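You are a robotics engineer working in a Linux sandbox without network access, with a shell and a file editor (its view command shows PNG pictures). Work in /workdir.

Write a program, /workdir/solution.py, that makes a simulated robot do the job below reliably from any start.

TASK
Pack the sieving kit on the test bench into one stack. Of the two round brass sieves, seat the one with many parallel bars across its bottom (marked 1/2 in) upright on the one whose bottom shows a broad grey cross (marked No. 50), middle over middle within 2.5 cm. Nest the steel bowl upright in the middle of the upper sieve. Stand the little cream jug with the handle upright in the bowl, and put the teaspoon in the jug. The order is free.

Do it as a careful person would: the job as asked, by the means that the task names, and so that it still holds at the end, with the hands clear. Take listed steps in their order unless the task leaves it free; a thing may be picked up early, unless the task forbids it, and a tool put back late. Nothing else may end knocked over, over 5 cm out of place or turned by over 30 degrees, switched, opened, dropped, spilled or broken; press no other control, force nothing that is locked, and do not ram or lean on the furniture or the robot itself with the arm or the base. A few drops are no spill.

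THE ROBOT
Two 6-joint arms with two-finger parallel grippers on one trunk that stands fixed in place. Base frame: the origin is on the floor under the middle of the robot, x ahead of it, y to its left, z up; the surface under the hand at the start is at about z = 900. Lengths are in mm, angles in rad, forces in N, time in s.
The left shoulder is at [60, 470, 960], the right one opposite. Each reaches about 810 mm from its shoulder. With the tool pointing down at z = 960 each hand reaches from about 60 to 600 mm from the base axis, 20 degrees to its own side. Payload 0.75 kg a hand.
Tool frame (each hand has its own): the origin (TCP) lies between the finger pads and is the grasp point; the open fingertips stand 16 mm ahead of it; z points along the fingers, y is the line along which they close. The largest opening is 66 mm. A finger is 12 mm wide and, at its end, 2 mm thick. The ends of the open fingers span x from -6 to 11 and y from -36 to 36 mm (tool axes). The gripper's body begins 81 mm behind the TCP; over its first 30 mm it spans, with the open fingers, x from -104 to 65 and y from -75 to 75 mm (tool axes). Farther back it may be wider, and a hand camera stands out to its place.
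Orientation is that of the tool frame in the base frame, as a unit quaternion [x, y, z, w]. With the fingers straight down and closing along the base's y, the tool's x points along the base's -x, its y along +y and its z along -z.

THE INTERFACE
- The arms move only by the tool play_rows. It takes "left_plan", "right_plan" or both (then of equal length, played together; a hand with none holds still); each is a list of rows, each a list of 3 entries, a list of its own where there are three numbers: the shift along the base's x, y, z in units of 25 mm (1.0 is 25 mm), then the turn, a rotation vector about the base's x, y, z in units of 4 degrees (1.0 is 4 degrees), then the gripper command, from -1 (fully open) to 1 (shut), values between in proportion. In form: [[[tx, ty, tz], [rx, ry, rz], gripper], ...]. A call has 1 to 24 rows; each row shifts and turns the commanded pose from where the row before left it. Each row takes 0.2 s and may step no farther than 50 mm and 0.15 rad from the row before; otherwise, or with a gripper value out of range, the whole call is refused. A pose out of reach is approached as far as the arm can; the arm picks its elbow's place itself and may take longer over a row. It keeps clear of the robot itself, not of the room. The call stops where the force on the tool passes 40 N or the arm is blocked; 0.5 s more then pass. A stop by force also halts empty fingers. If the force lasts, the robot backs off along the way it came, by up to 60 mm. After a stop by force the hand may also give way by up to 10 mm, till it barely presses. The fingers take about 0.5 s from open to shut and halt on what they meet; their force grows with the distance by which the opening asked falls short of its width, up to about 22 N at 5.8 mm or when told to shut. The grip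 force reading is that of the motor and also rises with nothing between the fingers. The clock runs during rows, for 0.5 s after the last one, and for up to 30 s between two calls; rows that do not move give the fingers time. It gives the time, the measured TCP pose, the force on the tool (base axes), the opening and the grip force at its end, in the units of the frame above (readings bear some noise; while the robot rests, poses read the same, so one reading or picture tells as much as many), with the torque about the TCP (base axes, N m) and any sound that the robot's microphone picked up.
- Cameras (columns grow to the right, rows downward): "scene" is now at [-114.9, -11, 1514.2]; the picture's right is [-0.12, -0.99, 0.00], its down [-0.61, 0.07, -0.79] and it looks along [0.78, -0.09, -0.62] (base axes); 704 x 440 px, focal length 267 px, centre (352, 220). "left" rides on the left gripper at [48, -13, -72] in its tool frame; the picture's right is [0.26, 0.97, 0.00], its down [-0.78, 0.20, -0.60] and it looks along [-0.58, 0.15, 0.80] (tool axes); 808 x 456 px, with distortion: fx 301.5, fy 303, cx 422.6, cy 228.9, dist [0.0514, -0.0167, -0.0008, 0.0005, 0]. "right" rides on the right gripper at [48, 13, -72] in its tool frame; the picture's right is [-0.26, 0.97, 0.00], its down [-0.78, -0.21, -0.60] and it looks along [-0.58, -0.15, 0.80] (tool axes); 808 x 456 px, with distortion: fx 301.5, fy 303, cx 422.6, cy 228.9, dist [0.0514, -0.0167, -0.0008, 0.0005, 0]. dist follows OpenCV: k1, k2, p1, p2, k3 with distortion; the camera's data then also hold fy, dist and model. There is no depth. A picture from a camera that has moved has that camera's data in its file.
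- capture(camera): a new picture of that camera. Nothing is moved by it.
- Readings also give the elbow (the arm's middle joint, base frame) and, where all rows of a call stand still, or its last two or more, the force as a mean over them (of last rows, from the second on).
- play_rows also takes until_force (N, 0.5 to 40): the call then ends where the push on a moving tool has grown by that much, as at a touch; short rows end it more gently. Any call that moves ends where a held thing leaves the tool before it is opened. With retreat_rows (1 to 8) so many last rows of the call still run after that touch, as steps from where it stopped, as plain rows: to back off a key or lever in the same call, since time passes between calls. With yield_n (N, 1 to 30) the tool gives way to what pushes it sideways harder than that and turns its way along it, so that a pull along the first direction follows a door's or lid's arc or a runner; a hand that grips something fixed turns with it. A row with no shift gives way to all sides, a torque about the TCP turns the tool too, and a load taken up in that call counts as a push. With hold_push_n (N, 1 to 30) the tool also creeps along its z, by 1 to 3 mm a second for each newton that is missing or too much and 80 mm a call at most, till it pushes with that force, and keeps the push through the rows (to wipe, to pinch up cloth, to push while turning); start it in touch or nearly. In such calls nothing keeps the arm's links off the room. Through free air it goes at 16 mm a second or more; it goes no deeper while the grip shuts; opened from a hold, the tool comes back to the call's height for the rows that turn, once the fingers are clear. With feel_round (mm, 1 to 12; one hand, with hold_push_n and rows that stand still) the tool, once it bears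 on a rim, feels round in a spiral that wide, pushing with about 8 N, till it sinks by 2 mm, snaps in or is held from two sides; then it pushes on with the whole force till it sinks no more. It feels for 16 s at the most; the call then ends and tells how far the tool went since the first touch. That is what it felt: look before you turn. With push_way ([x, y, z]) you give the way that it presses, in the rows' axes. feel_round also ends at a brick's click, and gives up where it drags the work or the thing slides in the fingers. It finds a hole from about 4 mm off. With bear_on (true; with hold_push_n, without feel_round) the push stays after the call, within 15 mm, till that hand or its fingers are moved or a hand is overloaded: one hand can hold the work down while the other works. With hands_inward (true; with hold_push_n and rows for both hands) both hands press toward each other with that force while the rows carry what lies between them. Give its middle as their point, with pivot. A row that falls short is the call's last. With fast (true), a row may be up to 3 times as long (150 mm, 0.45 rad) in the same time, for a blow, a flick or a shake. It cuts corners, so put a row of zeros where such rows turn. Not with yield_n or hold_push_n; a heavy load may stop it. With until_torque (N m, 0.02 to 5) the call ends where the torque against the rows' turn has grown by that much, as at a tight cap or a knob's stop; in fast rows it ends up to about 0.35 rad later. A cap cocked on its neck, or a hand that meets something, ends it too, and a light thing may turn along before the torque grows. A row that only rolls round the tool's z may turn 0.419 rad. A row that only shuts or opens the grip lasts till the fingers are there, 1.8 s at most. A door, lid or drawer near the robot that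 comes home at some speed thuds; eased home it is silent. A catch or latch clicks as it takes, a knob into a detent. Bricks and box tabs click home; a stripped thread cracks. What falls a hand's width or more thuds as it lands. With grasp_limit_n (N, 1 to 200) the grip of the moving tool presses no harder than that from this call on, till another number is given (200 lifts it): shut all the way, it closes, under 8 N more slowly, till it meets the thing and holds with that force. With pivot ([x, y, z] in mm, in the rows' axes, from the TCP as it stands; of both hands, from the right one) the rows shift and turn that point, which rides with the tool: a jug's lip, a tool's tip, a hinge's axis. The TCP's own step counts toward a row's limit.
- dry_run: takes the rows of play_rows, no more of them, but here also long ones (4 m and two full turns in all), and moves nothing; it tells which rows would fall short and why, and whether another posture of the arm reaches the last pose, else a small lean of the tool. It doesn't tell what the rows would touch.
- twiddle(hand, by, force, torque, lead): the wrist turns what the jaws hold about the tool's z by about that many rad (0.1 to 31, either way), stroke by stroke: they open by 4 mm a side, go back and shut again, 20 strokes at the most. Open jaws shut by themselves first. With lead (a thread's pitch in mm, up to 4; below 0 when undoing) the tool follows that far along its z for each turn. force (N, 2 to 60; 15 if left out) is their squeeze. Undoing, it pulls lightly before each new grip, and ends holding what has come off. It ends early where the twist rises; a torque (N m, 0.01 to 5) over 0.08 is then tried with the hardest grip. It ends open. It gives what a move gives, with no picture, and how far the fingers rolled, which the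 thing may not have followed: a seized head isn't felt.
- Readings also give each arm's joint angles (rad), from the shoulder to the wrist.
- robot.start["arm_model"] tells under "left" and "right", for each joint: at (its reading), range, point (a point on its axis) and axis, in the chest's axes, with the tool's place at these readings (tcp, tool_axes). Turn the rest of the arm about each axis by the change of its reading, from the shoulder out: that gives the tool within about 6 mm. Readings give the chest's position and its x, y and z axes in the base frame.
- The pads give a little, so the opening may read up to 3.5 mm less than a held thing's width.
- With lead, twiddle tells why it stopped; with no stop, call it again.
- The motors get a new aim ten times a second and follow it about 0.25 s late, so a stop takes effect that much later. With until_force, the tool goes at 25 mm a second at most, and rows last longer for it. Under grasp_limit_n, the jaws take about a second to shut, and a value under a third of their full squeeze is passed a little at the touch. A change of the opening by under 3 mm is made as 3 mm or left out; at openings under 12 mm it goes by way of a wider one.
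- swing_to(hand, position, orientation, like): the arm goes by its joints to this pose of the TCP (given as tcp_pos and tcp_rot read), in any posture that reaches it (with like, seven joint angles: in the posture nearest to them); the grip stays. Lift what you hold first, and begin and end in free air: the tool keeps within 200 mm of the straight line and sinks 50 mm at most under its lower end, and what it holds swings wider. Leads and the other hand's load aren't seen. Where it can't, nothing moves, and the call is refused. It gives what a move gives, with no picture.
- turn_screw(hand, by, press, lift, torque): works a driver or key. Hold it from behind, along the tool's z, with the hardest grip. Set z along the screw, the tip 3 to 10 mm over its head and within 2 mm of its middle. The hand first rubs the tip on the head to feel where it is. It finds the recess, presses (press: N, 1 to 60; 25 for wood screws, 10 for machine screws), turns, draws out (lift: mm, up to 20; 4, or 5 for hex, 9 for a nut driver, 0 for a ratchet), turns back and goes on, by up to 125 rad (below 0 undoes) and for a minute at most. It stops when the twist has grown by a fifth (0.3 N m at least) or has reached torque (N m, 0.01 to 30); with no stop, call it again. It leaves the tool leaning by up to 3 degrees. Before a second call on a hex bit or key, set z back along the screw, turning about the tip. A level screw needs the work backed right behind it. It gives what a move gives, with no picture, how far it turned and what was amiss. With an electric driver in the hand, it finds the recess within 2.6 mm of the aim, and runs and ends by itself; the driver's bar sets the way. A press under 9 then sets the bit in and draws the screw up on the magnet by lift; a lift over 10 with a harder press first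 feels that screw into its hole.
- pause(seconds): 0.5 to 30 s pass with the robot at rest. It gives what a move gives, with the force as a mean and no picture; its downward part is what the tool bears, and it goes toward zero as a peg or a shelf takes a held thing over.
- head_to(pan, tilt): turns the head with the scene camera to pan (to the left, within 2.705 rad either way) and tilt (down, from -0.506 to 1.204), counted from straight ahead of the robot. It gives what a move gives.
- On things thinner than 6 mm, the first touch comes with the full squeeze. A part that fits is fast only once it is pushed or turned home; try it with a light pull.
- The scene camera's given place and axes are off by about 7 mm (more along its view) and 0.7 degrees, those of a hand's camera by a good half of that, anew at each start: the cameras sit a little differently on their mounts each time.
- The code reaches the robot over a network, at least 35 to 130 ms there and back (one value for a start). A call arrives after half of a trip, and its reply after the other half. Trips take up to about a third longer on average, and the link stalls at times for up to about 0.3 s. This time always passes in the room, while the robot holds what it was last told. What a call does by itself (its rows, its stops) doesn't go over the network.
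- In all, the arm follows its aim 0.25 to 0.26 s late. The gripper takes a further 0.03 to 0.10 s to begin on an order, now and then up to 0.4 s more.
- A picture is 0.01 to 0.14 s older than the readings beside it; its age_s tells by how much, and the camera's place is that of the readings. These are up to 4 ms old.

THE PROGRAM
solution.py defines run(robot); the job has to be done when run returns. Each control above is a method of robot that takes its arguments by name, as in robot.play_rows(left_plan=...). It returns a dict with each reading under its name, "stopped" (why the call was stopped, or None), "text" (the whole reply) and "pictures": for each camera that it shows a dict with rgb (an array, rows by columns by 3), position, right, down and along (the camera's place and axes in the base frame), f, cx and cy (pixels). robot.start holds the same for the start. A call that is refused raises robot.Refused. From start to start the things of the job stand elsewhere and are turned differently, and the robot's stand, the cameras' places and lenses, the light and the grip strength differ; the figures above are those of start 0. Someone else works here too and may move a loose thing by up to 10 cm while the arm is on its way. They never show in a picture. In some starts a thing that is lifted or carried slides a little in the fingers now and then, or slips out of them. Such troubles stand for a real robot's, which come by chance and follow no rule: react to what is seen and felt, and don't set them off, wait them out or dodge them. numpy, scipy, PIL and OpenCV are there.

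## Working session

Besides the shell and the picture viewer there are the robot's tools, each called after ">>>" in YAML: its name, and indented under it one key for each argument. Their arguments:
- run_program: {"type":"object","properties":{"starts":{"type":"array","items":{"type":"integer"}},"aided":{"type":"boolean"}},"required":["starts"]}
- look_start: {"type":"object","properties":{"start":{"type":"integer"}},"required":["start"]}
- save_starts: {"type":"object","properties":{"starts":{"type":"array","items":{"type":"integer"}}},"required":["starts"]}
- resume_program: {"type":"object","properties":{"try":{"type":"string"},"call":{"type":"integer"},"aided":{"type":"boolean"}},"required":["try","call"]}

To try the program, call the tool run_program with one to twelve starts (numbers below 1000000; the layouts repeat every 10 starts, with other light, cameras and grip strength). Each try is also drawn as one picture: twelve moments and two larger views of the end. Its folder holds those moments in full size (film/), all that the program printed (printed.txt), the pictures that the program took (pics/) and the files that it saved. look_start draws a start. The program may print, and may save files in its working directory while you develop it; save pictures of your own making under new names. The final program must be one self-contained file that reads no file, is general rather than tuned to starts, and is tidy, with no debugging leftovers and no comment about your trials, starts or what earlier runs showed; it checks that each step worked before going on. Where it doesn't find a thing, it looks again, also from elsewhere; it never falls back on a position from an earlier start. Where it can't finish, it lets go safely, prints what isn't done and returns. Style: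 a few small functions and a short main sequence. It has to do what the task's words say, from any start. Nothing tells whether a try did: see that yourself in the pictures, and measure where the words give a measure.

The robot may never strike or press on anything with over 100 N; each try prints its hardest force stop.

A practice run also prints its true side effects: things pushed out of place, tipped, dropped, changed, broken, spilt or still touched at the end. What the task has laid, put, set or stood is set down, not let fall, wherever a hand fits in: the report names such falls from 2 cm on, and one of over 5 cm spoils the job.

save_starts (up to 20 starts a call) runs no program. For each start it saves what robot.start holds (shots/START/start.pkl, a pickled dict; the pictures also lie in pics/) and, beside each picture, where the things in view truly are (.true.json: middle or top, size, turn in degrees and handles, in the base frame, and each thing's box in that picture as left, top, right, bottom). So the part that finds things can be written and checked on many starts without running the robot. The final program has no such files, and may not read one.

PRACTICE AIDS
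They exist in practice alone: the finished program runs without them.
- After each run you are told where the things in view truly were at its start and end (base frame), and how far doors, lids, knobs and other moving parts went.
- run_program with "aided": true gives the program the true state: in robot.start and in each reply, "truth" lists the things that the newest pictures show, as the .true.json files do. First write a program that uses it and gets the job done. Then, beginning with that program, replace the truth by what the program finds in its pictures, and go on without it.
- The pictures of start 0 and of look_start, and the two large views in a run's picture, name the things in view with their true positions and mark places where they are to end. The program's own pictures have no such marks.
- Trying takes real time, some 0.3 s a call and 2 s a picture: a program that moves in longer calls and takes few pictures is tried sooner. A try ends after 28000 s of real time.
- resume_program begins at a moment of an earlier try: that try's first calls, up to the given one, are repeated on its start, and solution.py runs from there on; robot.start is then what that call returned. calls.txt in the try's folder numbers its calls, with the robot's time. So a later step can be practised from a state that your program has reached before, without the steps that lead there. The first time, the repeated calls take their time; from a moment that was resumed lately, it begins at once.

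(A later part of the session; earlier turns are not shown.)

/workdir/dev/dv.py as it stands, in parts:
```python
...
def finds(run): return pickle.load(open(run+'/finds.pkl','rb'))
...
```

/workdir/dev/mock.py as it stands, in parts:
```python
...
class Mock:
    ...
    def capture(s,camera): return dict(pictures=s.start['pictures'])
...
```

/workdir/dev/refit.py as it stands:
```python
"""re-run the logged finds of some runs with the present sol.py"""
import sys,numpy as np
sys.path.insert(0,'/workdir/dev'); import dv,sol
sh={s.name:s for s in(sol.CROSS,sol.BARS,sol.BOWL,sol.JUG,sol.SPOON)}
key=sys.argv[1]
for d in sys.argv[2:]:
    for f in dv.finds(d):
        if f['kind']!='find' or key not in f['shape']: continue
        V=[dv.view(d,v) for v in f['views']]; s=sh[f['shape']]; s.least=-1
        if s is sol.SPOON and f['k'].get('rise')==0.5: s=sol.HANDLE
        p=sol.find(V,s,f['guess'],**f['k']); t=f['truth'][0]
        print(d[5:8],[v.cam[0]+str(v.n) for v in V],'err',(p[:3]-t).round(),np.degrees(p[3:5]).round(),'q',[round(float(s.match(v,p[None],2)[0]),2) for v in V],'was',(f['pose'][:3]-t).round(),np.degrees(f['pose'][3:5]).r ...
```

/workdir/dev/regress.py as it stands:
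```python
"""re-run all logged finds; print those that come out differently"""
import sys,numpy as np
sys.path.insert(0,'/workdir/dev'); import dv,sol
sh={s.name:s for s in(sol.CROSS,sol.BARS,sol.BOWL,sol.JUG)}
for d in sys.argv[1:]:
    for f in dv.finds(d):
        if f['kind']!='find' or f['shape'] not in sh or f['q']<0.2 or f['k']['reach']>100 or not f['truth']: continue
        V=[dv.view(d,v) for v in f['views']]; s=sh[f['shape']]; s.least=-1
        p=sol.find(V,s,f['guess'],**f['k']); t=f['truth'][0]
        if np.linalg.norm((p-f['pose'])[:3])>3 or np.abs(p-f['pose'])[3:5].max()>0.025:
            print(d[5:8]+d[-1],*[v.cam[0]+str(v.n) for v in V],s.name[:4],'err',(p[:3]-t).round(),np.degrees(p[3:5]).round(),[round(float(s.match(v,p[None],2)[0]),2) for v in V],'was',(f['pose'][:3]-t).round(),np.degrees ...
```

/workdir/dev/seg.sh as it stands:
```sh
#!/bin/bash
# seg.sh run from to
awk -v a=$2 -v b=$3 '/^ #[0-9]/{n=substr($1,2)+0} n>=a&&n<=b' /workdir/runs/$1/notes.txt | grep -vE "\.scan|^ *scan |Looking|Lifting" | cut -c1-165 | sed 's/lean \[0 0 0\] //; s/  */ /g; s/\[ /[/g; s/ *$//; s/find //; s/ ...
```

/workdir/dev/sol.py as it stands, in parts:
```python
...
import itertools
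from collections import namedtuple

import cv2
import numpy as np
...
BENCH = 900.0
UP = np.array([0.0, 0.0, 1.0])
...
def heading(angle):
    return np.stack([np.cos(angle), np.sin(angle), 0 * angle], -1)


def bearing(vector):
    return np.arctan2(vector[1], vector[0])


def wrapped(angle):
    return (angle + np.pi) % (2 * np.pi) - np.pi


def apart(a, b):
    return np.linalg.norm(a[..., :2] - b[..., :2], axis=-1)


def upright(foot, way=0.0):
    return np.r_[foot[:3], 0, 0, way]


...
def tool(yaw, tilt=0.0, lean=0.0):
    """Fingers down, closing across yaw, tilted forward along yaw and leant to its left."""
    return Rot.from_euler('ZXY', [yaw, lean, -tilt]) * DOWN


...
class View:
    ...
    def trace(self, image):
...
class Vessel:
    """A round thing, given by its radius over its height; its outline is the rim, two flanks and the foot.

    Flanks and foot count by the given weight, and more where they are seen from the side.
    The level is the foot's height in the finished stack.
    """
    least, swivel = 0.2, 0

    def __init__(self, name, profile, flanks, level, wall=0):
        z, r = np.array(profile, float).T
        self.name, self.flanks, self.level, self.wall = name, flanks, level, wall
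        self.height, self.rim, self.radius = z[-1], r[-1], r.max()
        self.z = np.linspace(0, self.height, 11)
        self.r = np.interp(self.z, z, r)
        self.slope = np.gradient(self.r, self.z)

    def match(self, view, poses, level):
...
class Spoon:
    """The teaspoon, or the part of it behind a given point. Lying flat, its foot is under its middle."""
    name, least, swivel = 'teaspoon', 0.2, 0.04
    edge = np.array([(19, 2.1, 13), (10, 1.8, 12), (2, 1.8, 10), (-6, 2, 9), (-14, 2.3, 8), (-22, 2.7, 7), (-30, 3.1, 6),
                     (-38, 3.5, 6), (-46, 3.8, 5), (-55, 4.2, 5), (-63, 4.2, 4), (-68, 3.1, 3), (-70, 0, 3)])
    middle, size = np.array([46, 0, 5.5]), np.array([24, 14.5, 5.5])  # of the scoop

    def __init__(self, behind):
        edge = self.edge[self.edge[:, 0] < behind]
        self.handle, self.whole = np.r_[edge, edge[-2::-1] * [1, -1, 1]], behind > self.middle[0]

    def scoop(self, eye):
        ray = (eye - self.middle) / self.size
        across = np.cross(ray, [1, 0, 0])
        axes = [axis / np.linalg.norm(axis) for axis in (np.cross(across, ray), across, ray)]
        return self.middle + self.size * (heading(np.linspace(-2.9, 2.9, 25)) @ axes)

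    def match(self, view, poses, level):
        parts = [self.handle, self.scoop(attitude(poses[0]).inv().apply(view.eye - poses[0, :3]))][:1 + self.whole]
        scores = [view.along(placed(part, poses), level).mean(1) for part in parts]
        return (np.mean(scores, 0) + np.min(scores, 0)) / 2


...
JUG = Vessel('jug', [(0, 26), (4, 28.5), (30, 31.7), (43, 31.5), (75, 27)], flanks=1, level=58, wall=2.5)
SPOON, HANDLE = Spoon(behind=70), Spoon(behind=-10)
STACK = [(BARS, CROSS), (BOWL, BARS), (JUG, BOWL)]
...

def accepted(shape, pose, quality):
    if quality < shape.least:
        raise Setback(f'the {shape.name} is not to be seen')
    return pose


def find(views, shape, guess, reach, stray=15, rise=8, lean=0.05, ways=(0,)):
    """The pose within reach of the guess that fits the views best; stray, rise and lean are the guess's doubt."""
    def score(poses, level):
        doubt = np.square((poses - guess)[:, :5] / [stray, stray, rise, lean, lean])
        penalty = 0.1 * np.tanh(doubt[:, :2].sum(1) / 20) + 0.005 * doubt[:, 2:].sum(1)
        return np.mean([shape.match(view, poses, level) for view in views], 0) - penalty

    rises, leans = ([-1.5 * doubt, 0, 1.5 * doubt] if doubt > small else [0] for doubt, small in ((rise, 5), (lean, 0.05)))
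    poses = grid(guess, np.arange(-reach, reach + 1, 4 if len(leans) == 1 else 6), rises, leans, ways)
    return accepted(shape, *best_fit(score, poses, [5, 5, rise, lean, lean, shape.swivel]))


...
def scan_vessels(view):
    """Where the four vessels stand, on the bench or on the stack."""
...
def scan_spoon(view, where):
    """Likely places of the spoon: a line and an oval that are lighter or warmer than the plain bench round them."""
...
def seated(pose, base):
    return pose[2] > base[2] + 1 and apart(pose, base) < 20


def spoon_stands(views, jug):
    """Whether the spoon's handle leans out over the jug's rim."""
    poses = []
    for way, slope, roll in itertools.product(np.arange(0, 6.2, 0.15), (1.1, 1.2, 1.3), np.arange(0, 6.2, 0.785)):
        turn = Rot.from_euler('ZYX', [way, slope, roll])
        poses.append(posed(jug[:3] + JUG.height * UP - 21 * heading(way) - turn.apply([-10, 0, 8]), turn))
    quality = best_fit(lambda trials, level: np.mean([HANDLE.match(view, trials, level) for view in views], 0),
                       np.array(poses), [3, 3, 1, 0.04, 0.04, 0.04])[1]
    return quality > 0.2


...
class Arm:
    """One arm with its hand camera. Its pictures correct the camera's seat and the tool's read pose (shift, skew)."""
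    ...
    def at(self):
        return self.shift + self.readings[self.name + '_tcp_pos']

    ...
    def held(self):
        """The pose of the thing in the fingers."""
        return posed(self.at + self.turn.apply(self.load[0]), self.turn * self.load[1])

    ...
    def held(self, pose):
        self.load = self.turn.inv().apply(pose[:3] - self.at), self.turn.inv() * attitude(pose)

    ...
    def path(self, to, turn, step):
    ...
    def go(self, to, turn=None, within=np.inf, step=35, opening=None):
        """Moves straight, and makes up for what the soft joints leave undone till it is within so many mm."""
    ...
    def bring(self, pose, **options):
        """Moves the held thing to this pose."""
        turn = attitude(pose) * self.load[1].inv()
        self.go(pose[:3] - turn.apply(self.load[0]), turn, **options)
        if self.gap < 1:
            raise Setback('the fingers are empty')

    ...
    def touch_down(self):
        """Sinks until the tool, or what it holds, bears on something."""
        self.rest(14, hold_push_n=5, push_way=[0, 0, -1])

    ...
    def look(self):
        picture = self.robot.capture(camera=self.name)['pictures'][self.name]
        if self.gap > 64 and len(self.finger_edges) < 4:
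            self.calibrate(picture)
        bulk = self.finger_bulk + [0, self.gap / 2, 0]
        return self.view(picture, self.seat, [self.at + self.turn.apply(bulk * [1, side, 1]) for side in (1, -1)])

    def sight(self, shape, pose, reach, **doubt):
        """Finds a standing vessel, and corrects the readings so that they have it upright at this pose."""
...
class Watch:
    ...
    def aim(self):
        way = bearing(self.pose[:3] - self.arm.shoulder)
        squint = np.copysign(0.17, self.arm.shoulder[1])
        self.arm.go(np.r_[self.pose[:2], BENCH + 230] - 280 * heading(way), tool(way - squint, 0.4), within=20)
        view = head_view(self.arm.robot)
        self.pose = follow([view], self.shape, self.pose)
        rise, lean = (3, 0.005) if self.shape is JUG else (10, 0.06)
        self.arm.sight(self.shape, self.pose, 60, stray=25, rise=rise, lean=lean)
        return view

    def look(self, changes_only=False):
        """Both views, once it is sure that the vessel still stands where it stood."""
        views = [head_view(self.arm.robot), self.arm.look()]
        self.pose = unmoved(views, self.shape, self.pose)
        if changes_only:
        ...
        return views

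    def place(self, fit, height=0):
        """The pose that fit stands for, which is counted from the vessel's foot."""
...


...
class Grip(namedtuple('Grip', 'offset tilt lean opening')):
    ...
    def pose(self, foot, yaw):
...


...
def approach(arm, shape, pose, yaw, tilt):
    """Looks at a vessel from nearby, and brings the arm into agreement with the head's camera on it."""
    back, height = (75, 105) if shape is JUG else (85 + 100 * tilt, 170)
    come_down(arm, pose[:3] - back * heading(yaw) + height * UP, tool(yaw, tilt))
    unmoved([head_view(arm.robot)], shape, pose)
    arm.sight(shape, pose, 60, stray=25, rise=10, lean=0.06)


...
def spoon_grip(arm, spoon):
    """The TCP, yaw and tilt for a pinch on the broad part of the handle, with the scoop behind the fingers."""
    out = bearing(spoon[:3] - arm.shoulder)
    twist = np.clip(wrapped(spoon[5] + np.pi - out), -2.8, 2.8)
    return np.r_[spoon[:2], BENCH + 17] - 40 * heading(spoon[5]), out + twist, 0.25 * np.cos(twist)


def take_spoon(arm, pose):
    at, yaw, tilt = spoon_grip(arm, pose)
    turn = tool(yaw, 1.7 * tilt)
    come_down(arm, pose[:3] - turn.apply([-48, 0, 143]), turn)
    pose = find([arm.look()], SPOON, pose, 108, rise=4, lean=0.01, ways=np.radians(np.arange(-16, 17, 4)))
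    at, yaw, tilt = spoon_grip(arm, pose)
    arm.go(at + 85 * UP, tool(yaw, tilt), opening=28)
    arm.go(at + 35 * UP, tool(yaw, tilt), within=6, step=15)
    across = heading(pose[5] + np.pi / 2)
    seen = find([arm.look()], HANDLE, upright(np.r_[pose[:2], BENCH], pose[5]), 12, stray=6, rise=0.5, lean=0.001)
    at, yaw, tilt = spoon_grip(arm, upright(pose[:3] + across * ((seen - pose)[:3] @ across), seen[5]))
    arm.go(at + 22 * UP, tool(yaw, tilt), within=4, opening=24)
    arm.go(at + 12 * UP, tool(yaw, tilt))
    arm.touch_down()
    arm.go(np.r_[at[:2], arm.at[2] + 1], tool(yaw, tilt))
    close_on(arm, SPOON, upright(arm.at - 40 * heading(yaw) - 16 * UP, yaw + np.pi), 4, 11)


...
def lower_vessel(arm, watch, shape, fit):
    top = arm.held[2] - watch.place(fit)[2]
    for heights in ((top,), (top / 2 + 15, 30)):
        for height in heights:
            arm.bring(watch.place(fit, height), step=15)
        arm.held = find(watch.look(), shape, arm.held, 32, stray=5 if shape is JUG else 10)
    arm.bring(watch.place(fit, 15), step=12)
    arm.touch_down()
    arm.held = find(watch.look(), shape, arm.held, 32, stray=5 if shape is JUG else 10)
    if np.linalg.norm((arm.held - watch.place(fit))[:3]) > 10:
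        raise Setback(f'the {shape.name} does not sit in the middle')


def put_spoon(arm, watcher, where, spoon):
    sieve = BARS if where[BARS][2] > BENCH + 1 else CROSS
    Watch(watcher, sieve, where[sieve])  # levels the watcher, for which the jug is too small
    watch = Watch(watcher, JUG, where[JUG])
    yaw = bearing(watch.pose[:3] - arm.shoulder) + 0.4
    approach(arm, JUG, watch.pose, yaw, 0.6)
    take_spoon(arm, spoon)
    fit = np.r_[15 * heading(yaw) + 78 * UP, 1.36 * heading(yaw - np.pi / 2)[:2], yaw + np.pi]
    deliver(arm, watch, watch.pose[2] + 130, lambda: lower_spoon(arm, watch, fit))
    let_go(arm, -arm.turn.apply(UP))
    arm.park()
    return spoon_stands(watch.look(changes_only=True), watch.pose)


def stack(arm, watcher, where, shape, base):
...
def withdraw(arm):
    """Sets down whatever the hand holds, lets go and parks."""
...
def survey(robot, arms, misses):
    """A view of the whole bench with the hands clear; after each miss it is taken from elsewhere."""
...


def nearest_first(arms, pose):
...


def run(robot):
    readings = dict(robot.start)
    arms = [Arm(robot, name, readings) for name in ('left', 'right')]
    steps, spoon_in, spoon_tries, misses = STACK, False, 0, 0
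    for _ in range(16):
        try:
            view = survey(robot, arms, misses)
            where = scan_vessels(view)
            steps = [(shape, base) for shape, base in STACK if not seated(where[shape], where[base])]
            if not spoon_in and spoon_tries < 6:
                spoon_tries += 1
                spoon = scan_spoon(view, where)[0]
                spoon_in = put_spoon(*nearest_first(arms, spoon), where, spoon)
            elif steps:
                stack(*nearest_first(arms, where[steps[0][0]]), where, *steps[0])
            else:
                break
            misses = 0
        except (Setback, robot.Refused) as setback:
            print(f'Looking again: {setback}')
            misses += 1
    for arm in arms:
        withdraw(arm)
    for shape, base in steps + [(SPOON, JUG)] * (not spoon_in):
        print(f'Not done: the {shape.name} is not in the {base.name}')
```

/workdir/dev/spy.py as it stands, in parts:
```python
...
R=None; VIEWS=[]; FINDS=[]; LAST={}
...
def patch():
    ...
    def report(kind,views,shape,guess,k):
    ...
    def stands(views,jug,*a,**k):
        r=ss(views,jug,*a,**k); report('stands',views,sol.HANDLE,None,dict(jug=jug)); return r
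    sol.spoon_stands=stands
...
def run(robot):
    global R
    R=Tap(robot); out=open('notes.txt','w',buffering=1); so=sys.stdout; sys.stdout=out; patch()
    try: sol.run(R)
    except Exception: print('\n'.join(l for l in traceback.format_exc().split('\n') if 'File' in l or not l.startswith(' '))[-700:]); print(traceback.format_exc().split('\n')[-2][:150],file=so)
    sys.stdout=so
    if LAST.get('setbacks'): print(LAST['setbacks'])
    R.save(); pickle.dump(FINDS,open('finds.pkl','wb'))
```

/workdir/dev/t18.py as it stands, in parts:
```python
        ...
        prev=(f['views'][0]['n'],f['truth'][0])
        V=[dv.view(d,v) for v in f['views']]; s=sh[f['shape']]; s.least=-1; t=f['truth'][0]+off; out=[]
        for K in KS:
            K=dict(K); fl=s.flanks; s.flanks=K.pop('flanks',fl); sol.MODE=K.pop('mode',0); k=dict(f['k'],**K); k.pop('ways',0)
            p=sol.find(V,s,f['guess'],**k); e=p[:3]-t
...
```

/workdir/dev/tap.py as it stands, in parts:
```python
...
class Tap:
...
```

View /tmp/a.png

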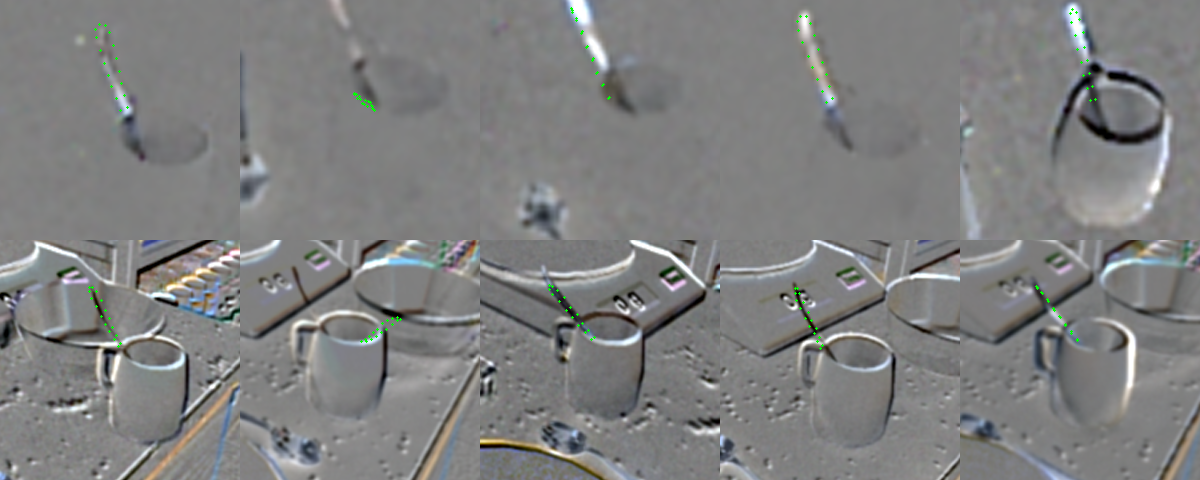

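```bash
cd /workdir; python3 - <<'E'
s=open('/workdir/dev/sol.py').read()
def rep(a,b,n=1):
    global s
    assert s.count(a)==n,(a,s.count(a)); s=s.replace(a,b)
rep("    least, swivel = 0.2, 0\n","    swivel = 0\n")
rep("name, least, swivel = 'teaspoon', 0.2, 0.04","name, swivel = 'teaspoon', 0.04")
rep('''def accepted(shape, pose, quality):
    if quality < shape.least:''','''def accepted(shape, pose, quality, least=0.2):
    if quality < least:''')
rep("lean=0.05, ways=(0,)):\n    \"\"\"The pose within","lean=0.05, ways=(0,), least=0.2):\n    \"\"\"The pose within")
rep("[5, 5, rise, lean, lean, shape.swivel]))","[5, 5, rise, lean, lean, shape.swivel]), least)")
rep('''def spoon_stands(views, jug):
    """Whether the spoon's handle leans out over the jug's rim."""''','''def spoon_stands(changes, jug):
    """Whether a handle that leans out over the jug's rim has come into the picture."""''')
rep('''    quality = best_fit(lambda trials, level: np.mean([HANDLE.match(view, trials, level) for view in views], 0),
                       np.array(poses), [3, 3, 1, 0.04, 0.04, 0.04])[1]
    return quality > 0.2
''','''    spread = [3, 3, 1, 0.04, 0.04, 0.04]
    return best_fit(lambda trials, level: HANDLE.match(changes, trials, level), np.array(poses), spread)[1] > 0.25
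''')
rep("spoon_stands(watch.look(changes_only=True), watch.pose)","spoon_stands(watch.look(changes_only=True)[0], watch.pose)")
rep("self.arm.sight(self.shape, self.pose, 60, stray=25, rise=rise, lean=lean)","self.arm.sight(self.shape, self.pose, 60, stray=25, rise=rise, lean=lean, least=0.35)")
rep("    arm.sight(shape, pose, 60, stray=25, rise=10, lean=0.06)","    arm.sight(shape, pose, 60, stray=25, rise=10, lean=0.06, least=0.35)")
rep('''    seen = find([arm.look()], HANDLE, upright(np.r_[pose[:2], BENCH], pose[5]), 12, stray=6, rise=0.5, lean=0.001)
''','''    flat = upright(np.r_[pose[:2], BENCH], pose[5])
    seen = find([arm.look()], HANDLE, flat, 12, stray=6, rise=0.5, lean=0.001, least=0.45)
''')
rep('''    arm.go(at + 12 * UP, tool(yaw, tilt))
    arm.touch_down()
    arm.go(np.r_[at[:2], arm.at[2] + 1], tool(yaw, tilt))
''','''    for sink in (10, 0):
        arm.go(np.r_[at[:2], arm.at[2] - sink], tool(yaw, tilt))
        arm.touch_down()
''')
rep('''    top = arm.held[2] - watch.place(fit)[2]
    for heights in ((top,), (top / 2 + 15, 30)):
        for height in heights:
            arm.bring(watch.place(fit, height), step=15)
        arm.held = find(watch.look(), shape, arm.held, 32, stray=5 if shape is JUG else 10)
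    arm.bring(watch.place(fit, 15), step=12)
    arm.touch_down()
    arm.held = find(watch.look(), shape, arm.held, 32, stray=5 if shape is JUG else 10)
''','''    near = dict(reach=32, stray=5 if shape is JUG else 10)
    wide = near if shape is JUG else dict(reach=42, stray=15, rise=10, lean=0.1)
    top = arm.held[2] - watch.place(fit)[2]
    for heights, doubt in (((top,), wide), ((top / 2 + 15, 30), near)):
        for height in heights:
            arm.bring(watch.place(fit, height), step=15)
        arm.held = find(watch.look(), shape, arm.held, **doubt)
    arm.bring(watch.place(fit, 15), step=12)
    arm.touch_down()
    arm.held = find(watch.look(), shape, arm.held, **near)
''')
old=s[s.index('def run(robot):'):]
s=s.replace(old,'''def run(robot):
    readings = dict(robot.start)
    arms = [Arm(robot, name, readings) for name in ('left', 'right')]
    steps, spoon_in, spoon_tries, misses = STACK, False, 0, 0
    for _ in range(20):
        try:
            view = survey(robot, arms, misses)
            where = scan_vessels(view)
            steps = [(shape, base) for shape, base in STACK if not seated(where[shape], where[base])]
            if not spoon_in and spoon_tries < (4 if steps else 10):
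                spoon_tries += 1
                spoon = scan_spoon(view, where)[misses // 4 % 3]
                spoon_in = put_spoon(*nearest_first(arms, spoon), where, spoon)
            elif steps:
                stack(*nearest_first(arms, where[steps[0][0]]), where, *steps[0])
            else:
                break
            misses = 0
        except (Setback, robot.Refused) as setback:
            print(f'Looking again: {setback}')
            misses += 1
    for arm in arms:
        with suppress(Setback, robot.Refused):
            withdraw(arm)
    for shape, base in steps + [(SPOON, JUG)] * (not spoon_in):
        print(f'Not done: the {shape.name} has not been seen in the {base.name}')
''')
rep("from collections import namedtuple\n","from collections import namedtuple\nfrom contextlib import suppress\n")
open('/workdir/dev/sol.py','w').write(s)
s=open('/workdir/dev/spy.py').read()
rep("r=ss(views,jug,*a,**k); report('stands',views,","r=ss(views,jug,*a,**k); report('stands',[views],")
rep("    R=Tap(robot); out","    R=Tap(robot)\n    if len(R.start.get('pictures',{}))<3: R.start=dict(R.start,pictures={c:robot.capture(camera=c)['pictures'][c] for c in('left','right')})\n    out")
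open('/workdir/dev/spy.py','w').write(s)
E
sed -i "s/s.least=-1//; s/p=sol.find(V,s,f\['guess'\],\*\*f\['k'\])/p=sol.find(V,s,f['guess'],**dict(f['k'],least=-1))/" dev/regress.py dev/refit.py; sed -i "s/s.least=-1; //; s/k=dict(f\['k'\],\*\*K)/k=dict(f['k'],least=-1,**K)/" dev/t18.py
cat > dev/t22.py <<'E'
"""spoon_stands on the head's differences: real ones, and ones without a spoon (survey against empty)"""
import sys,numpy as np,glob,pickle,cv2
sys.path.insert(0,'/workdir/dev'); import dv,sol
bf=sol.best_fit; Q=[]; ims=[]
def best_fit(*a): r=bf(*a); Q.append(r); return r
sol.best_fit=best_fit
for d in sys.argv[1:]:
    F=dv.finds(d); out=[]
    for i,f in enumerate(F):
        if f['shape']=='jug' and f['kind']=='scan': S=f['views'][0]
        if f['shape']=='jug' and f['kind']=='find' and f['k']['reach']==60 and f['k'].get('rise')==3: E=F[i-1]['views'][0]
        if f['kind']!='stands': continue
        for a in (f['views'][0],S):
            v=dv.view(d,a); v.trace(v.tone-dv.view(d,E).tone); sol.spoon_stands(v,f['k']['jug']); out.append(round(float(Q[-1][1]),2))
    print(d[5:],out)
E
python3 dev/t22.py runs/018*; python3 dev/mock.py 0 4 7 2>&1 | tail -8
```

```text
018_start4 [0.55, 0.1]
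018_start5 [0.53, 0.21]
018_start6 [0.76, 0.08]
018_start7 [0.7, 0.14]
018_start8 [0.71, 0.11]
0  1/2 in sieve (0, -99, 30) [   0.  -80. -100.] |  bowl (0, 74, 53) [30. 70. 90.] |  jug (2, 0, 60) [45. 40. 50.] |88 
     [('l', 48, (353, 30, 1090), 602, 109)]
4  1/2 in sieve (0, -99, 30) [   0.  -70. -110.] |  bowl (0, 74, 53) [42. 70. 80.] |  jug (2, 0, 60) [50. 30. 50.] |87 
     [('r', 17, (509, -138, 1046), 599, 100), ('l', 47, (403, 57, 1090), 604, 109)]
7  1/2 in sieve (0, -99, 30) [   0.  -80. -100.] |  bowl (0, 74, 53) [42. 70. 90.] |  jug (2, 0, 60) [50. 40. 50.] |89 
     [('r', 7, (454, -136, 1088), 592, 105), ('l', 48, (387, 57, 1090), 599, 107)]
```

```bash
cd /workdir; python3 - <<'E'
s=open('/workdir/dev/sol.py').read()
def rep(a,b,n=1):
    global s
    assert s.count(a)==n,(a,s.count(a)); s=s.replace(a,b)
rep("spread)[1] > 0.25","spread)[1] > 0.33")
rep('''    for sink in (10, 0):
        arm.go(np.r_[at[:2], arm.at[2] - sink], tool(yaw, tilt))
        arm.touch_down()
''','''    arm.go(at + 12 * UP, tool(yaw, tilt))
    arm.touch_down()
    arm.go(np.r_[at[:2], arm.at[2]], tool(yaw, tilt))
    arm.touch_down()
''')
open('/workdir/dev/sol.py','w').write(s)
E
dev/seg.sh 018_start4 78 94; dev/seg.sh 018_start4 113 134
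```

```text
 #78 r d [-27 134 66] at [431 -119 1070] F [-13 -16 -9] gap 66.0
 #79 r d [0 1 -43] at [433 -116 1021] F [11 13 6] gap 66.0
 [r80] teaspoon q0.48 [522 -94 897] d[-2 5 -3] lean [0 0 176] ERR [-5 16 -3] true [527 -110 907] tilt 18 yaw 178.0
 #81 r d [129 0 -11] at [526 -117 1018] F [-13 -10 -5] gap 27.9
 #82 r d [35 1 -58] at [532 -118 1005] F [-6 -4 1] gap 27.9
 #83 r d [30 2 -46] at [537 -119 995] F [-2 0 4] gap 27.9
 #84 r d [25 3 -36] at [540 -119 979] F [-3 -2 -1] gap 27.9
 #85 r d [22 3 -20] at [542 -119 983] F [-14 -10 -3] gap 27.9
 [r86] teaspoon q0.67 [523 -92 900] d[0 3 0] lean [0 0 177] ERR [-4 18 0] true [527 -110 907] tilt 18 yaw 178.0
 #87 r d [20 6 -36] at [543 -120 978] F [-9 -6 0] gap 23.8
 #88 r d [18 6 -31] at [543 -120 975] F [-7 -6 1] gap 23.8
 #89 r d [18 6 -29] at [545 -119 972] F [2 3 3] gap 23.8
 #90 r d [17 6 -25] at [547 -119 967] F [-9 -7 -1] gap 23.8
 #91 r d [15 6 -30] at [549 -119 958] F [3 2 6] gap 23.8
 #92 r PUSH 3.3s [0 0 0] at [548 -120 918] F [24 19 11] gap 23.5
 #93 r d [13 7 1] at [558 -114 924] F [-12 -7 0] gap 23.8
 #94 r d [0 0 0] at [559 -114 925] F [-4 -3 3] gap 0.0
!! SETBACK (the fingers missed the teaspoon,)
== survey []
 #113 r d [43 183 70] at [434 -116 1068] F [-15 -17 -11] gap 66.0
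 #114 r d [0 0 -42] at [436 -114 1023] F [9 9 8] gap 66.0
 [r115] teaspoon q0.42 [522 -97 897] d[-6 2 -3] lean [0 0 178] ERR [-5 14 -3] true [527 -111 907] tilt 5 yaw 178.0
 #116 r d [124 -2 -15] at [534 -117 1013] F [-13 -9 -4] gap 27.9
 #117 r d [27 1 -55] at [542 -118 991] F [-8 -5 2] gap 27.9
 #118 r d [19 2 -33] at [548 -117 978] F [-9 -5 2] gap 27.9
 #119 r d [13 1 -19] at [549 -118 974] F [-2 -3 3] gap 27.9
 #120 r d [11 2 -16] at [554 -118 965] F [3 3 5] gap 27.9
 [r121] teaspoon q0.75 [518 -95 900] d[-4 2 0] lean [0 0 179] ERR [-9 16 0] true [527 -111 907] tilt 5 yaw 178.0
 #122 r d [7 4 -19] at [556 -117 953] F [-6 -5 2] gap 23.8
 #123 r d [4 3 -8] at [556 -116 950] F [-4 -3 2] gap 23.8
 #124 r d [5 3 -5] at [556 -116 947] F [-4 -2 4] gap 23.8
 #125 r d [4 3 -1] at [558 -116 945] F [-4 -3 3] gap 23.8
 #126 r d [3 2 -10] at [561 -113 938] F [-4 -3 3] gap 23.8
 #127 r PUSH 3.3s [0 0 0] at [561 -113 918] F [23 16 13] gap 24.1
 #128 r d [-1 0 1] at [561 -113 918] F [6 6 6] gap 24.1
 #129 r d [0 0 0] at [561 -113 921] F [-2 -1 2] gap 7.1
 #130 r d [0 0 134] at [561 -114 936] F [-6 -4 -1] gap 7.1
 #131 r d [0 1 120] at [560 -115 934] F [-1 -1 -3] gap 7.1
 #132 r d [1 2 121] at [557 -116 934] F [3 2 -3] gap 7.1
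 #133 r d [3 3 121] at [556 -117 940] F [-3 -2 -4] gap 7.1
 #134 r d [-121 -134 202] at [442 -250 1154] F [15 5 0] gap 7.1
```

```bash
cd /workdir; python3 - <<'E'
s=open('/workdir/dev/sol.py').read()
def rep(a,b,n=1):
    global s
    assert s.count(a)==n,(a,s.count(a)); s=s.replace(a,b)
rep('''    out = bearing(spoon[:3] - arm.shoulder)
    twist = np.clip(wrapped(spoon[5] + np.pi - out), -2.8, 2.8)
    return np.r_[spoon[:2], BENCH + 17] - 40 * heading(spoon[5]), out + twist, 0.25 * np.cos(twist)
''','''    at = np.r_[spoon[:2], BENCH + 17] - 40 * heading(spoon[5])
    out = bearing(at - arm.shoulder)
    twist = np.clip(wrapped(spoon[5] + np.pi - out), -2.8, 2.8)
    return at, out + twist, np.interp(apart(at, arm.shoulder), (560, 630), (0.25, 0.55)) * np.cos(twist)
''')
open('/workdir/dev/sol.py','w').write(s)
E
python3 dev/mock.py 0 5 2>&1 | tail -4; cat solution.py
```

```text
0  1/2 in sieve (0, -99, 30) [   0.  -80. -100.] |  bowl (0, 74, 53) [30. 70. 90.] |  jug (2, 0, 60) [45. 40. 50.] |88 
     [('l', 48, (353, 30, 1090), 602, 109)]
5  1/2 in sieve (0, -99, 30) [   0.  -80. -110.] |  bowl (0, 74, 53) [  0.  70. 120.] |  jug (2, 0, 60) [35. 40. 50.] |87 
     [('l', 47, (330, 15, 1090), 600, 107)]
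import sys; sys.path.insert(0,'/workdir/dev')
import spy
def run(robot): spy.run(robot)
```

>>> run_program:
  starts: [7,40,41,42,43]
  aided: true

```text
start 7: the program ran to its end; ended at 220 s after 158 calls; force stops 0; side effects: none; picture: runs/020_start7/film.png
truly, at the start (base frame, mm): test sieve middle [455.0, 266.0, 926.0], turned 178.0 degrees; test sieve middle [484.0, 40.0, 926.0], turned 89.0 degrees; weighing bowl middle [452.0, -395.0, 930.0], turned 92.0 degrees; creamer jug middle [465.0, -216.0, 937.0], turned 4.0 degrees; teaspoon middle [460.0, -115.0, 907.0], turned 0.0 degrees; pan of damp stone middle [460.0, 490.0, 952.0], turned -87.0 degrees; pan of damp stone middle [460.0, 490.0, 917.0], turned -90.0 degrees; tin of asphalt binder middle [460.0, 660.0, 927.0], turned 0.0 degrees; sample cup middle [610.0, 490.0, 955.0], turned 0.0 degrees; asphalt core middle [460.0, 770.0, 931.0], turned 0.0 degrees; bench balance tare key middle [599.0, -405.0, 938.0], slid to -0.0 (shut 0.0, open 3.0); sample oven door middle [545.0, 823.0, 1137.0], turned to 0.0 degrees (shut 0.0, open 110.0); gauge plunger middle [705.0, -50.0, 1093.0], slid to -0.0 (shut 0.0, open 75.0)
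truly, at the end (base frame, mm): test sieve middle [475.0, 38.0, 978.0], turned 155.0 degrees; test sieve middle [484.0, 40.0, 926.0], turned 89.0 degrees; weighing bowl middle [475.0, 40.0, 986.0], turned 117.0 degrees; creamer jug middle [478.0, 43.0, 997.0], turned 22.0 degrees; teaspoon middle [472.0, 53.0, 1022.0], turned -112.0 degrees; pan of damp stone middle [460.0, 490.0, 952.0], turned -87.0 degrees; pan of damp stone middle [460.0, 490.0, 917.0], turned -90.0 degrees; tin of asphalt binder middle [460.0, 660.0, 927.0], turned 0.0 degrees; sample cup middle [610.0, 490.0, 955.0], turned 0.0 degrees; bench balance tare key middle [599.0, -405.0, 938.0], slid to -0.0 (shut 0.0, open 3.0)
truly, parts that move: bench balance tare key slides from 0 (shut) to 3 (open) mm: -0 at the start, -0 to -0 on the way, -0 at the end; sample oven door turns from 0 (shut) to 110 (open) degrees: 0 at the start, 0 to 0 on the way, 0 at the end; gauge plunger slides from 0 (shut) to 75 (open) mm: -0 at the start, -0 to -0 on the way, -0 at the end; hot plate dial turns from 0 (shut) to 140 (open) degrees: 0 at the start, 0 to 0 on the way, 0 at the end; bags drawer slides from 0 (shut) to 368 (open) mm: 0 at the start, 0 to 0 on the way, 0 at the end; sample oven power switch turns from -12 (shut) to 12 (open) degrees: -12 at the start, -12 to -12 on the way, -12 at the end

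start 40: the program ran to its end; ended at 243 s after 173 calls; force stops 0; side effects: none; picture: runs/020_start40/film.png
truly, at the start (base frame, mm): test sieve middle [447.0, 255.0, 926.0], turned 179.0 degrees; test sieve middle [450.0, 13.0, 926.0], turned 0.0 degrees; weighing bowl middle [445.0, -297.0, 930.0], turned 0.0 degrees; creamer jug middle [412.0, -200.0, 937.0], turned 0.0 degrees; teaspoon middle [410.0, -115.0, 907.0], turned 0.0 degrees; pan of damp stone middle [410.0, 490.0, 952.0], turned -87.0 degrees; pan of damp stone middle [410.0, 490.0, 917.0], turned -90.0 degrees; tin of asphalt binder middle [410.0, 660.0, 927.0], turned 0.0 degrees; sample cup middle [560.0, 490.0, 955.0], turned 0.0 degrees; sample oven power switch middle [506.0, 715.0, 957.0], turned to -12.0 degrees (shut -12.0, open 12.0); asphalt core middle [410.0, 770.0, 931.0], turned 0.0 degrees; bench balance tare key middle [549.0, -405.0, 938.0], slid to -0.0 (shut 0.0, open 3.0); gauge plunger middle [655.0, -50.0, 1093.0], slid to -0.0 (shut 0.0, open 75.0); sample oven door middle [495.0, 823.0, 1137.0], turned to 0.0 degrees (shut 0.0, open 110.0); hot plate dial middle [584.0, 235.0, 939.0], turned to 0.0 degrees (shut 0.0, open 140.0)
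truly, at the end (base frame, mm): test sieve middle [454.0, 15.0, 978.0], turned 152.0 degrees; test sieve middle [450.0, 13.0, 926.0], turned 0.0 degrees; weighing bowl middle [461.0, 15.0, 986.0], turned 13.0 degrees; creamer jug middle [464.0, 19.0, 997.0], turned 15.0 degrees; teaspoon middle [464.0, 25.0, 1022.0], turned -145.0 degrees; pan of damp stone middle [410.0, 490.0, 952.0], turned -87.0 degrees; pan of damp stone middle [410.0, 490.0, 917.0], turned -90.0 degrees; tin of asphalt binder middle [410.0, 660.0, 927.0], turned 0.0 degrees; sample cup middle [560.0, 490.0, 955.0], turned 0.0 degrees; bench balance tare key middle [549.0, -405.0, 938.0], slid to -0.0 (shut 0.0, open 3.0); asphalt core middle [410.0, 770.0, 931.0], turned 0.0 degrees; sample oven door middle [495.0, 823.0, 1137.0], turned to 0.0 degrees (shut 0.0, open 110.0)
truly, parts that move: sample oven power switch turns from -12 (shut) to 12 (open) degrees: -12 at the start, -12 to -12 on the way, -12 at the end; bench balance tare key slides from 0 (shut) to 3 (open) mm: -0 at the start, -0 to -0 on the way, -0 at the end; gauge plunger slides from 0 (shut) to 75 (open) mm: -0 at the start, -0 to -0 on the way, -0 at the end; sample oven door turns from 0 (shut) to 110 (open) degrees: 0 at the start, 0 to 0 on the way, 0 at the end; hot plate dial turns from 0 (shut) to 140 (open) degrees: 0 at the start, 0 to 0 on the way, 0 at the end; bags drawer slides from 0 (shut) to 368 (open) mm: 0 at the start, 0 to 0 on the way, 0 at the end
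['#118 the bowl does not sit in the middle']

start 41: the program ran to its end; ended at 222 s after 155 calls; force stops 0; side effects: none; picture: runs/020_start41/film.png
truly, at the start (base frame, mm): test sieve middle [427.0, 249.0, 926.0], turned 179.0 degrees; test sieve middle [430.0, 30.0, 926.0], turned 0.0 degrees; weighing bowl middle [400.0, -377.0, 930.0], turned -115.0 degrees; creamer jug middle [381.0, -224.0, 937.0], turned 3.0 degrees; teaspoon middle [410.0, -115.0, 907.0], turned 0.0 degrees; pan of damp stone middle [410.0, 490.0, 952.0], turned -87.0 degrees; pan of damp stone middle [410.0, 490.0, 917.0], turned -90.0 degrees; tin of asphalt binder middle [410.0, 660.0, 927.0], turned 0.0 degrees; sample cup middle [560.0, 490.0, 955.0], turned 0.0 degrees; sample oven power switch middle [506.0, 715.0, 957.0], turned to -12.0 degrees (shut -12.0, open 12.0); asphalt core middle [410.0, 770.0, 931.0], turned 0.0 degrees; bench balance tare key middle [549.0, -405.0, 938.0], slid to -0.0 (shut 0.0, open 3.0); sample oven door middle [495.0, 823.0, 1137.0], turned to 0.0 degrees (shut 0.0, open 110.0); gauge plunger middle [655.0, -50.0, 1093.0], slid to -0.0 (shut 0.0, open 75.0); hot plate dial middle [584.0, 235.0, 939.0], turned to 0.0 degrees (shut 0.0, open 140.0)
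truly, at the end (base frame, mm): test sieve middle [425.0, 30.0, 978.0], turned 162.0 degrees; test sieve middle [430.0, 30.0, 926.0], turned 0.0 degrees; weighing bowl middle [423.0, 30.0, 986.0], turned -82.0 degrees; creamer jug middle [428.0, 35.0, 997.0], turned 23.0 degrees; teaspoon middle [424.0, 43.0, 1022.0], turned -113.0 degrees; pan of damp stone middle [410.0, 490.0, 952.0], turned -87.0 degrees; pan of damp stone middle [410.0, 490.0, 917.0], turned -90.0 degrees; tin of asphalt binder middle [410.0, 660.0, 927.0], turned 0.0 degrees; sample cup middle [560.0, 490.0, 955.0], turned 0.0 degrees; bench balance tare key middle [549.0, -405.0, 938.0], slid to -0.0 (shut 0.0, open 3.0); asphalt core middle [410.0, 770.0, 931.0], turned 0.0 degrees; sample oven door middle [495.0, 823.0, 1137.0], turned to 0.0 degrees (shut 0.0, open 110.0)
truly, parts that move: sample oven power switch turns from -12 (shut) to 12 (open) degrees: -12 at the start, -12 to -12 on the way, -12 at the end; bench balance tare key slides from 0 (shut) to 3 (open) mm: -0 at the start, -0 to -0 on the way, -0 at the end; sample oven door turns from 0 (shut) to 110 (open) degrees: 0 at the start, 0 to 0 on the way, 0 at the end; gauge plunger slides from 0 (shut) to 75 (open) mm: -0 at the start, -0 to -0 on the way, -0 at the end; hot plate dial turns from 0 (shut) to 140 (open) degrees: 0 at the start, 0 to 0 on the way, 0 at the end; bags drawer slides from 0 (shut) to 368 (open) mm: 0 at the start, 0 to 0 on the way, 0 at the end

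start 42: the program ran to its end; ended at 492 s after 333 calls; force stops 0; side effects: creamer jug tipped; creamer jug was dropped, not set down; creamer jug was let fall 7 cm into its place; picture: runs/020_start42/film.png
truly, at the start (base frame, mm): test sieve middle [480.0, 210.0, 926.0], turned 0.0 degrees; test sieve middle [442.0, -18.0, 926.0], turned -85.0 degrees; weighing bowl middle [438.0, -396.0, 930.0], turned 172.0 degrees; creamer jug middle [394.0, -242.0, 937.0], turned 98.0 degrees; teaspoon middle [460.0, -165.0, 907.0], turned 0.0 degrees; pan of damp stone middle [460.0, 440.0, 952.0], turned -87.0 degrees; pan of damp stone middle [460.0, 440.0, 917.0], turned -90.0 degrees; tin of asphalt binder middle [460.0, 610.0, 927.0], turned 0.0 degrees; asphalt core middle [460.0, 720.0, 931.0], turned 0.0 degrees; sample cup middle [610.0, 440.0, 955.0], turned 0.0 degrees; sample oven power switch middle [556.0, 665.0, 957.0], turned to -12.0 degrees (shut -12.0, open 12.0); sample oven door middle [545.0, 773.0, 1137.0], turned to 0.0 degrees (shut 0.0, open 110.0); bench balance tare key middle [599.0, -455.0, 938.0], slid to -0.0 (shut 0.0, open 3.0)
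truly, at the end (base frame, mm): test sieve middle [441.0, -20.0, 978.0], turned -52.0 degrees; test sieve middle [442.0, -18.0, 926.0], turned -85.0 degrees; weighing bowl middle [446.0, -19.0, 986.0], turned -145.0 degrees; creamer jug middle [393.0, -277.0, 25.0], turned 89.0 degrees; teaspoon middle [376.0, -359.0, 8.0], turned -168.0 degrees; pan of damp stone middle [460.0, 440.0, 952.0], turned -87.0 degrees; pan of damp stone middle [460.0, 440.0, 917.0], turned -90.0 degrees; tin of asphalt binder middle [460.0, 610.0, 927.0], turned 0.0 degrees; asphalt core middle [460.0, 720.0, 931.0], turned 0.0 degrees; sample oven power switch middle [556.0, 665.0, 957.0], turned to -12.0 degrees (shut -12.0, open 12.0); sample cup middle [610.0, 440.0, 955.0], turned 0.0 degrees; sample oven door middle [545.0, 773.0, 1137.0], turned to 0.0 degrees (shut 0.0, open 110.0); bench balance tare key middle [599.0, -455.0, 938.0], slid to -0.0 (shut 0.0, open 3.0)
truly, parts that move: sample oven power switch turns from -12 (shut) to 12 (open) degrees: -12 at the start, -12 to -12 on the way, -12 at the end; sample oven door turns from 0 (shut) to 110 (open) degrees: 0 at the start, 0 to 0 on the way, 0 at the end; bench balance tare key slides from 0 (shut) to 3 (open) mm: -0 at the start, -0 to -0 on the way, -0 at the end; hot plate dial turns from 0 (shut) to 140 (open) degrees: 0 at the start, 0 to 0 on the way, 0 at the end; gauge plunger slides from 0 (shut) to 75 (open) mm: -0 at the start, -0 to -0 on the way, -0 at the end; bags drawer slides from 0 (shut) to 368 (open) mm: 0 at the start, 0 to 0 on the way, -0 at the end
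['#71 ng left the tool; the commanded pose is now the measured one', '#95 ng left the tool; the commanded pose is now the measured one', '#185 ng left the tool; the commanded pose is now the measured one', '#198 the jug has been moved', '#210 the jug is not to be seen', '#222 the jug is not to be seen', '#227 the jug is not to be seen', '#235 the jug has been moved', '#246 the jug is not to be seen', '#257 the jug is not to be seen', '#269 the jug is not to be seen', '#281 the jug is not to be seen', '#286 the jug is not to be seen', '#295 the jug is not to be seen', '#306 the jug is not to be seen', '#318 the jug is not to be seen', '#330 the jug is not to be seen']

start 43: the program ran to its end; ended at 231 s after 158 calls; force stops 0; side effects: none; picture: runs/020_start43/film.png
truly, at the start (base frame, mm): test sieve middle [451.0, 265.0, 926.0], turned -89.0 degrees; test sieve middle [401.0, 28.0, 926.0], turned 98.0 degrees; weighing bowl middle [445.0, -297.0, 930.0], turned 0.0 degrees; creamer jug middle [412.0, -200.0, 937.0], turned 0.0 degrees; teaspoon middle [427.0, -114.0, 907.0], turned -2.0 degrees; pan of damp stone middle [410.0, 490.0, 952.0], turned -87.0 degrees; pan of damp stone middle [410.0, 490.0, 917.0], turned -90.0 degrees; tin of asphalt binder middle [410.0, 660.0, 927.0], turned 0.0 degrees; sample cup middle [560.0, 490.0, 955.0], turned 0.0 degrees; sample oven power switch middle [506.0, 715.0, 957.0], turned to -12.0 degrees (shut -12.0, open 12.0); asphalt core middle [410.0, 770.0, 931.0], turned 0.0 degrees; bench balance tare key middle [549.0, -405.0, 938.0], slid to -0.0 (shut 0.0, open 3.0); sample oven door middle [495.0, 823.0, 1137.0], turned to 0.0 degrees (shut 0.0, open 110.0); gauge plunger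 middle [655.0, -50.0, 1093.0], slid to -0.0 (shut 0.0, open 75.0); hot plate dial middle [584.0, 235.0, 939.0], turned to 0.0 degrees (shut 0.0, open 140.0)
truly, at the end (base frame, mm): test sieve middle [403.0, 25.0, 978.0], turned -89.0 degrees; test sieve middle [401.0, 28.0, 926.0], turned 97.0 degrees; weighing bowl middle [401.0, 25.0, 986.0], turned 43.0 degrees; creamer jug middle [405.0, 27.0, 997.0], turned 23.0 degrees; teaspoon middle [389.0, 38.0, 1023.0], turned -56.0 degrees; pan of damp stone middle [410.0, 490.0, 952.0], turned -87.0 degrees; pan of damp stone middle [410.0, 490.0, 917.0], turned -90.0 degrees; tin of asphalt binder middle [410.0, 660.0, 927.0], turned 0.0 degrees; sample cup middle [560.0, 490.0, 955.0], turned 0.0 degrees; bench balance tare key middle [549.0, -405.0, 938.0], slid to -0.0 (shut 0.0, open 3.0); sample oven door middle [495.0, 823.0, 1137.0], turned to 0.0 degrees (shut 0.0, open 110.0)
truly, parts that move: sample oven power switch turns from -12 (shut) to 12 (open) degrees: -12 at the start, -12 to -12 on the way, -12 at the end; bench balance tare key slides from 0 (shut) to 3 (open) mm: -0 at the start, -0 to -0 on the way, -0 at the end; sample oven door turns from 0 (shut) to 110 (open) degrees: 0 at the start, 0 to 0 on the way, 0 at the end; gauge plunger slides from 0 (shut) to 75 (open) mm: -0 at the start, -0 to -0 on the way, -0 at the end; hot plate dial turns from 0 (shut) to 140 (open) degrees: 0 at the start, 0 to 0 on the way, 0 at the end; bags drawer slides from 0 (shut) to 368 (open) mm: 0 at the start, 0 to 0 on the way, 0 at the end; discs drawer slides from 0 (shut) to 368 (open) mm: 0 at the start, 0 to 0 on the way, 0 at the end
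```

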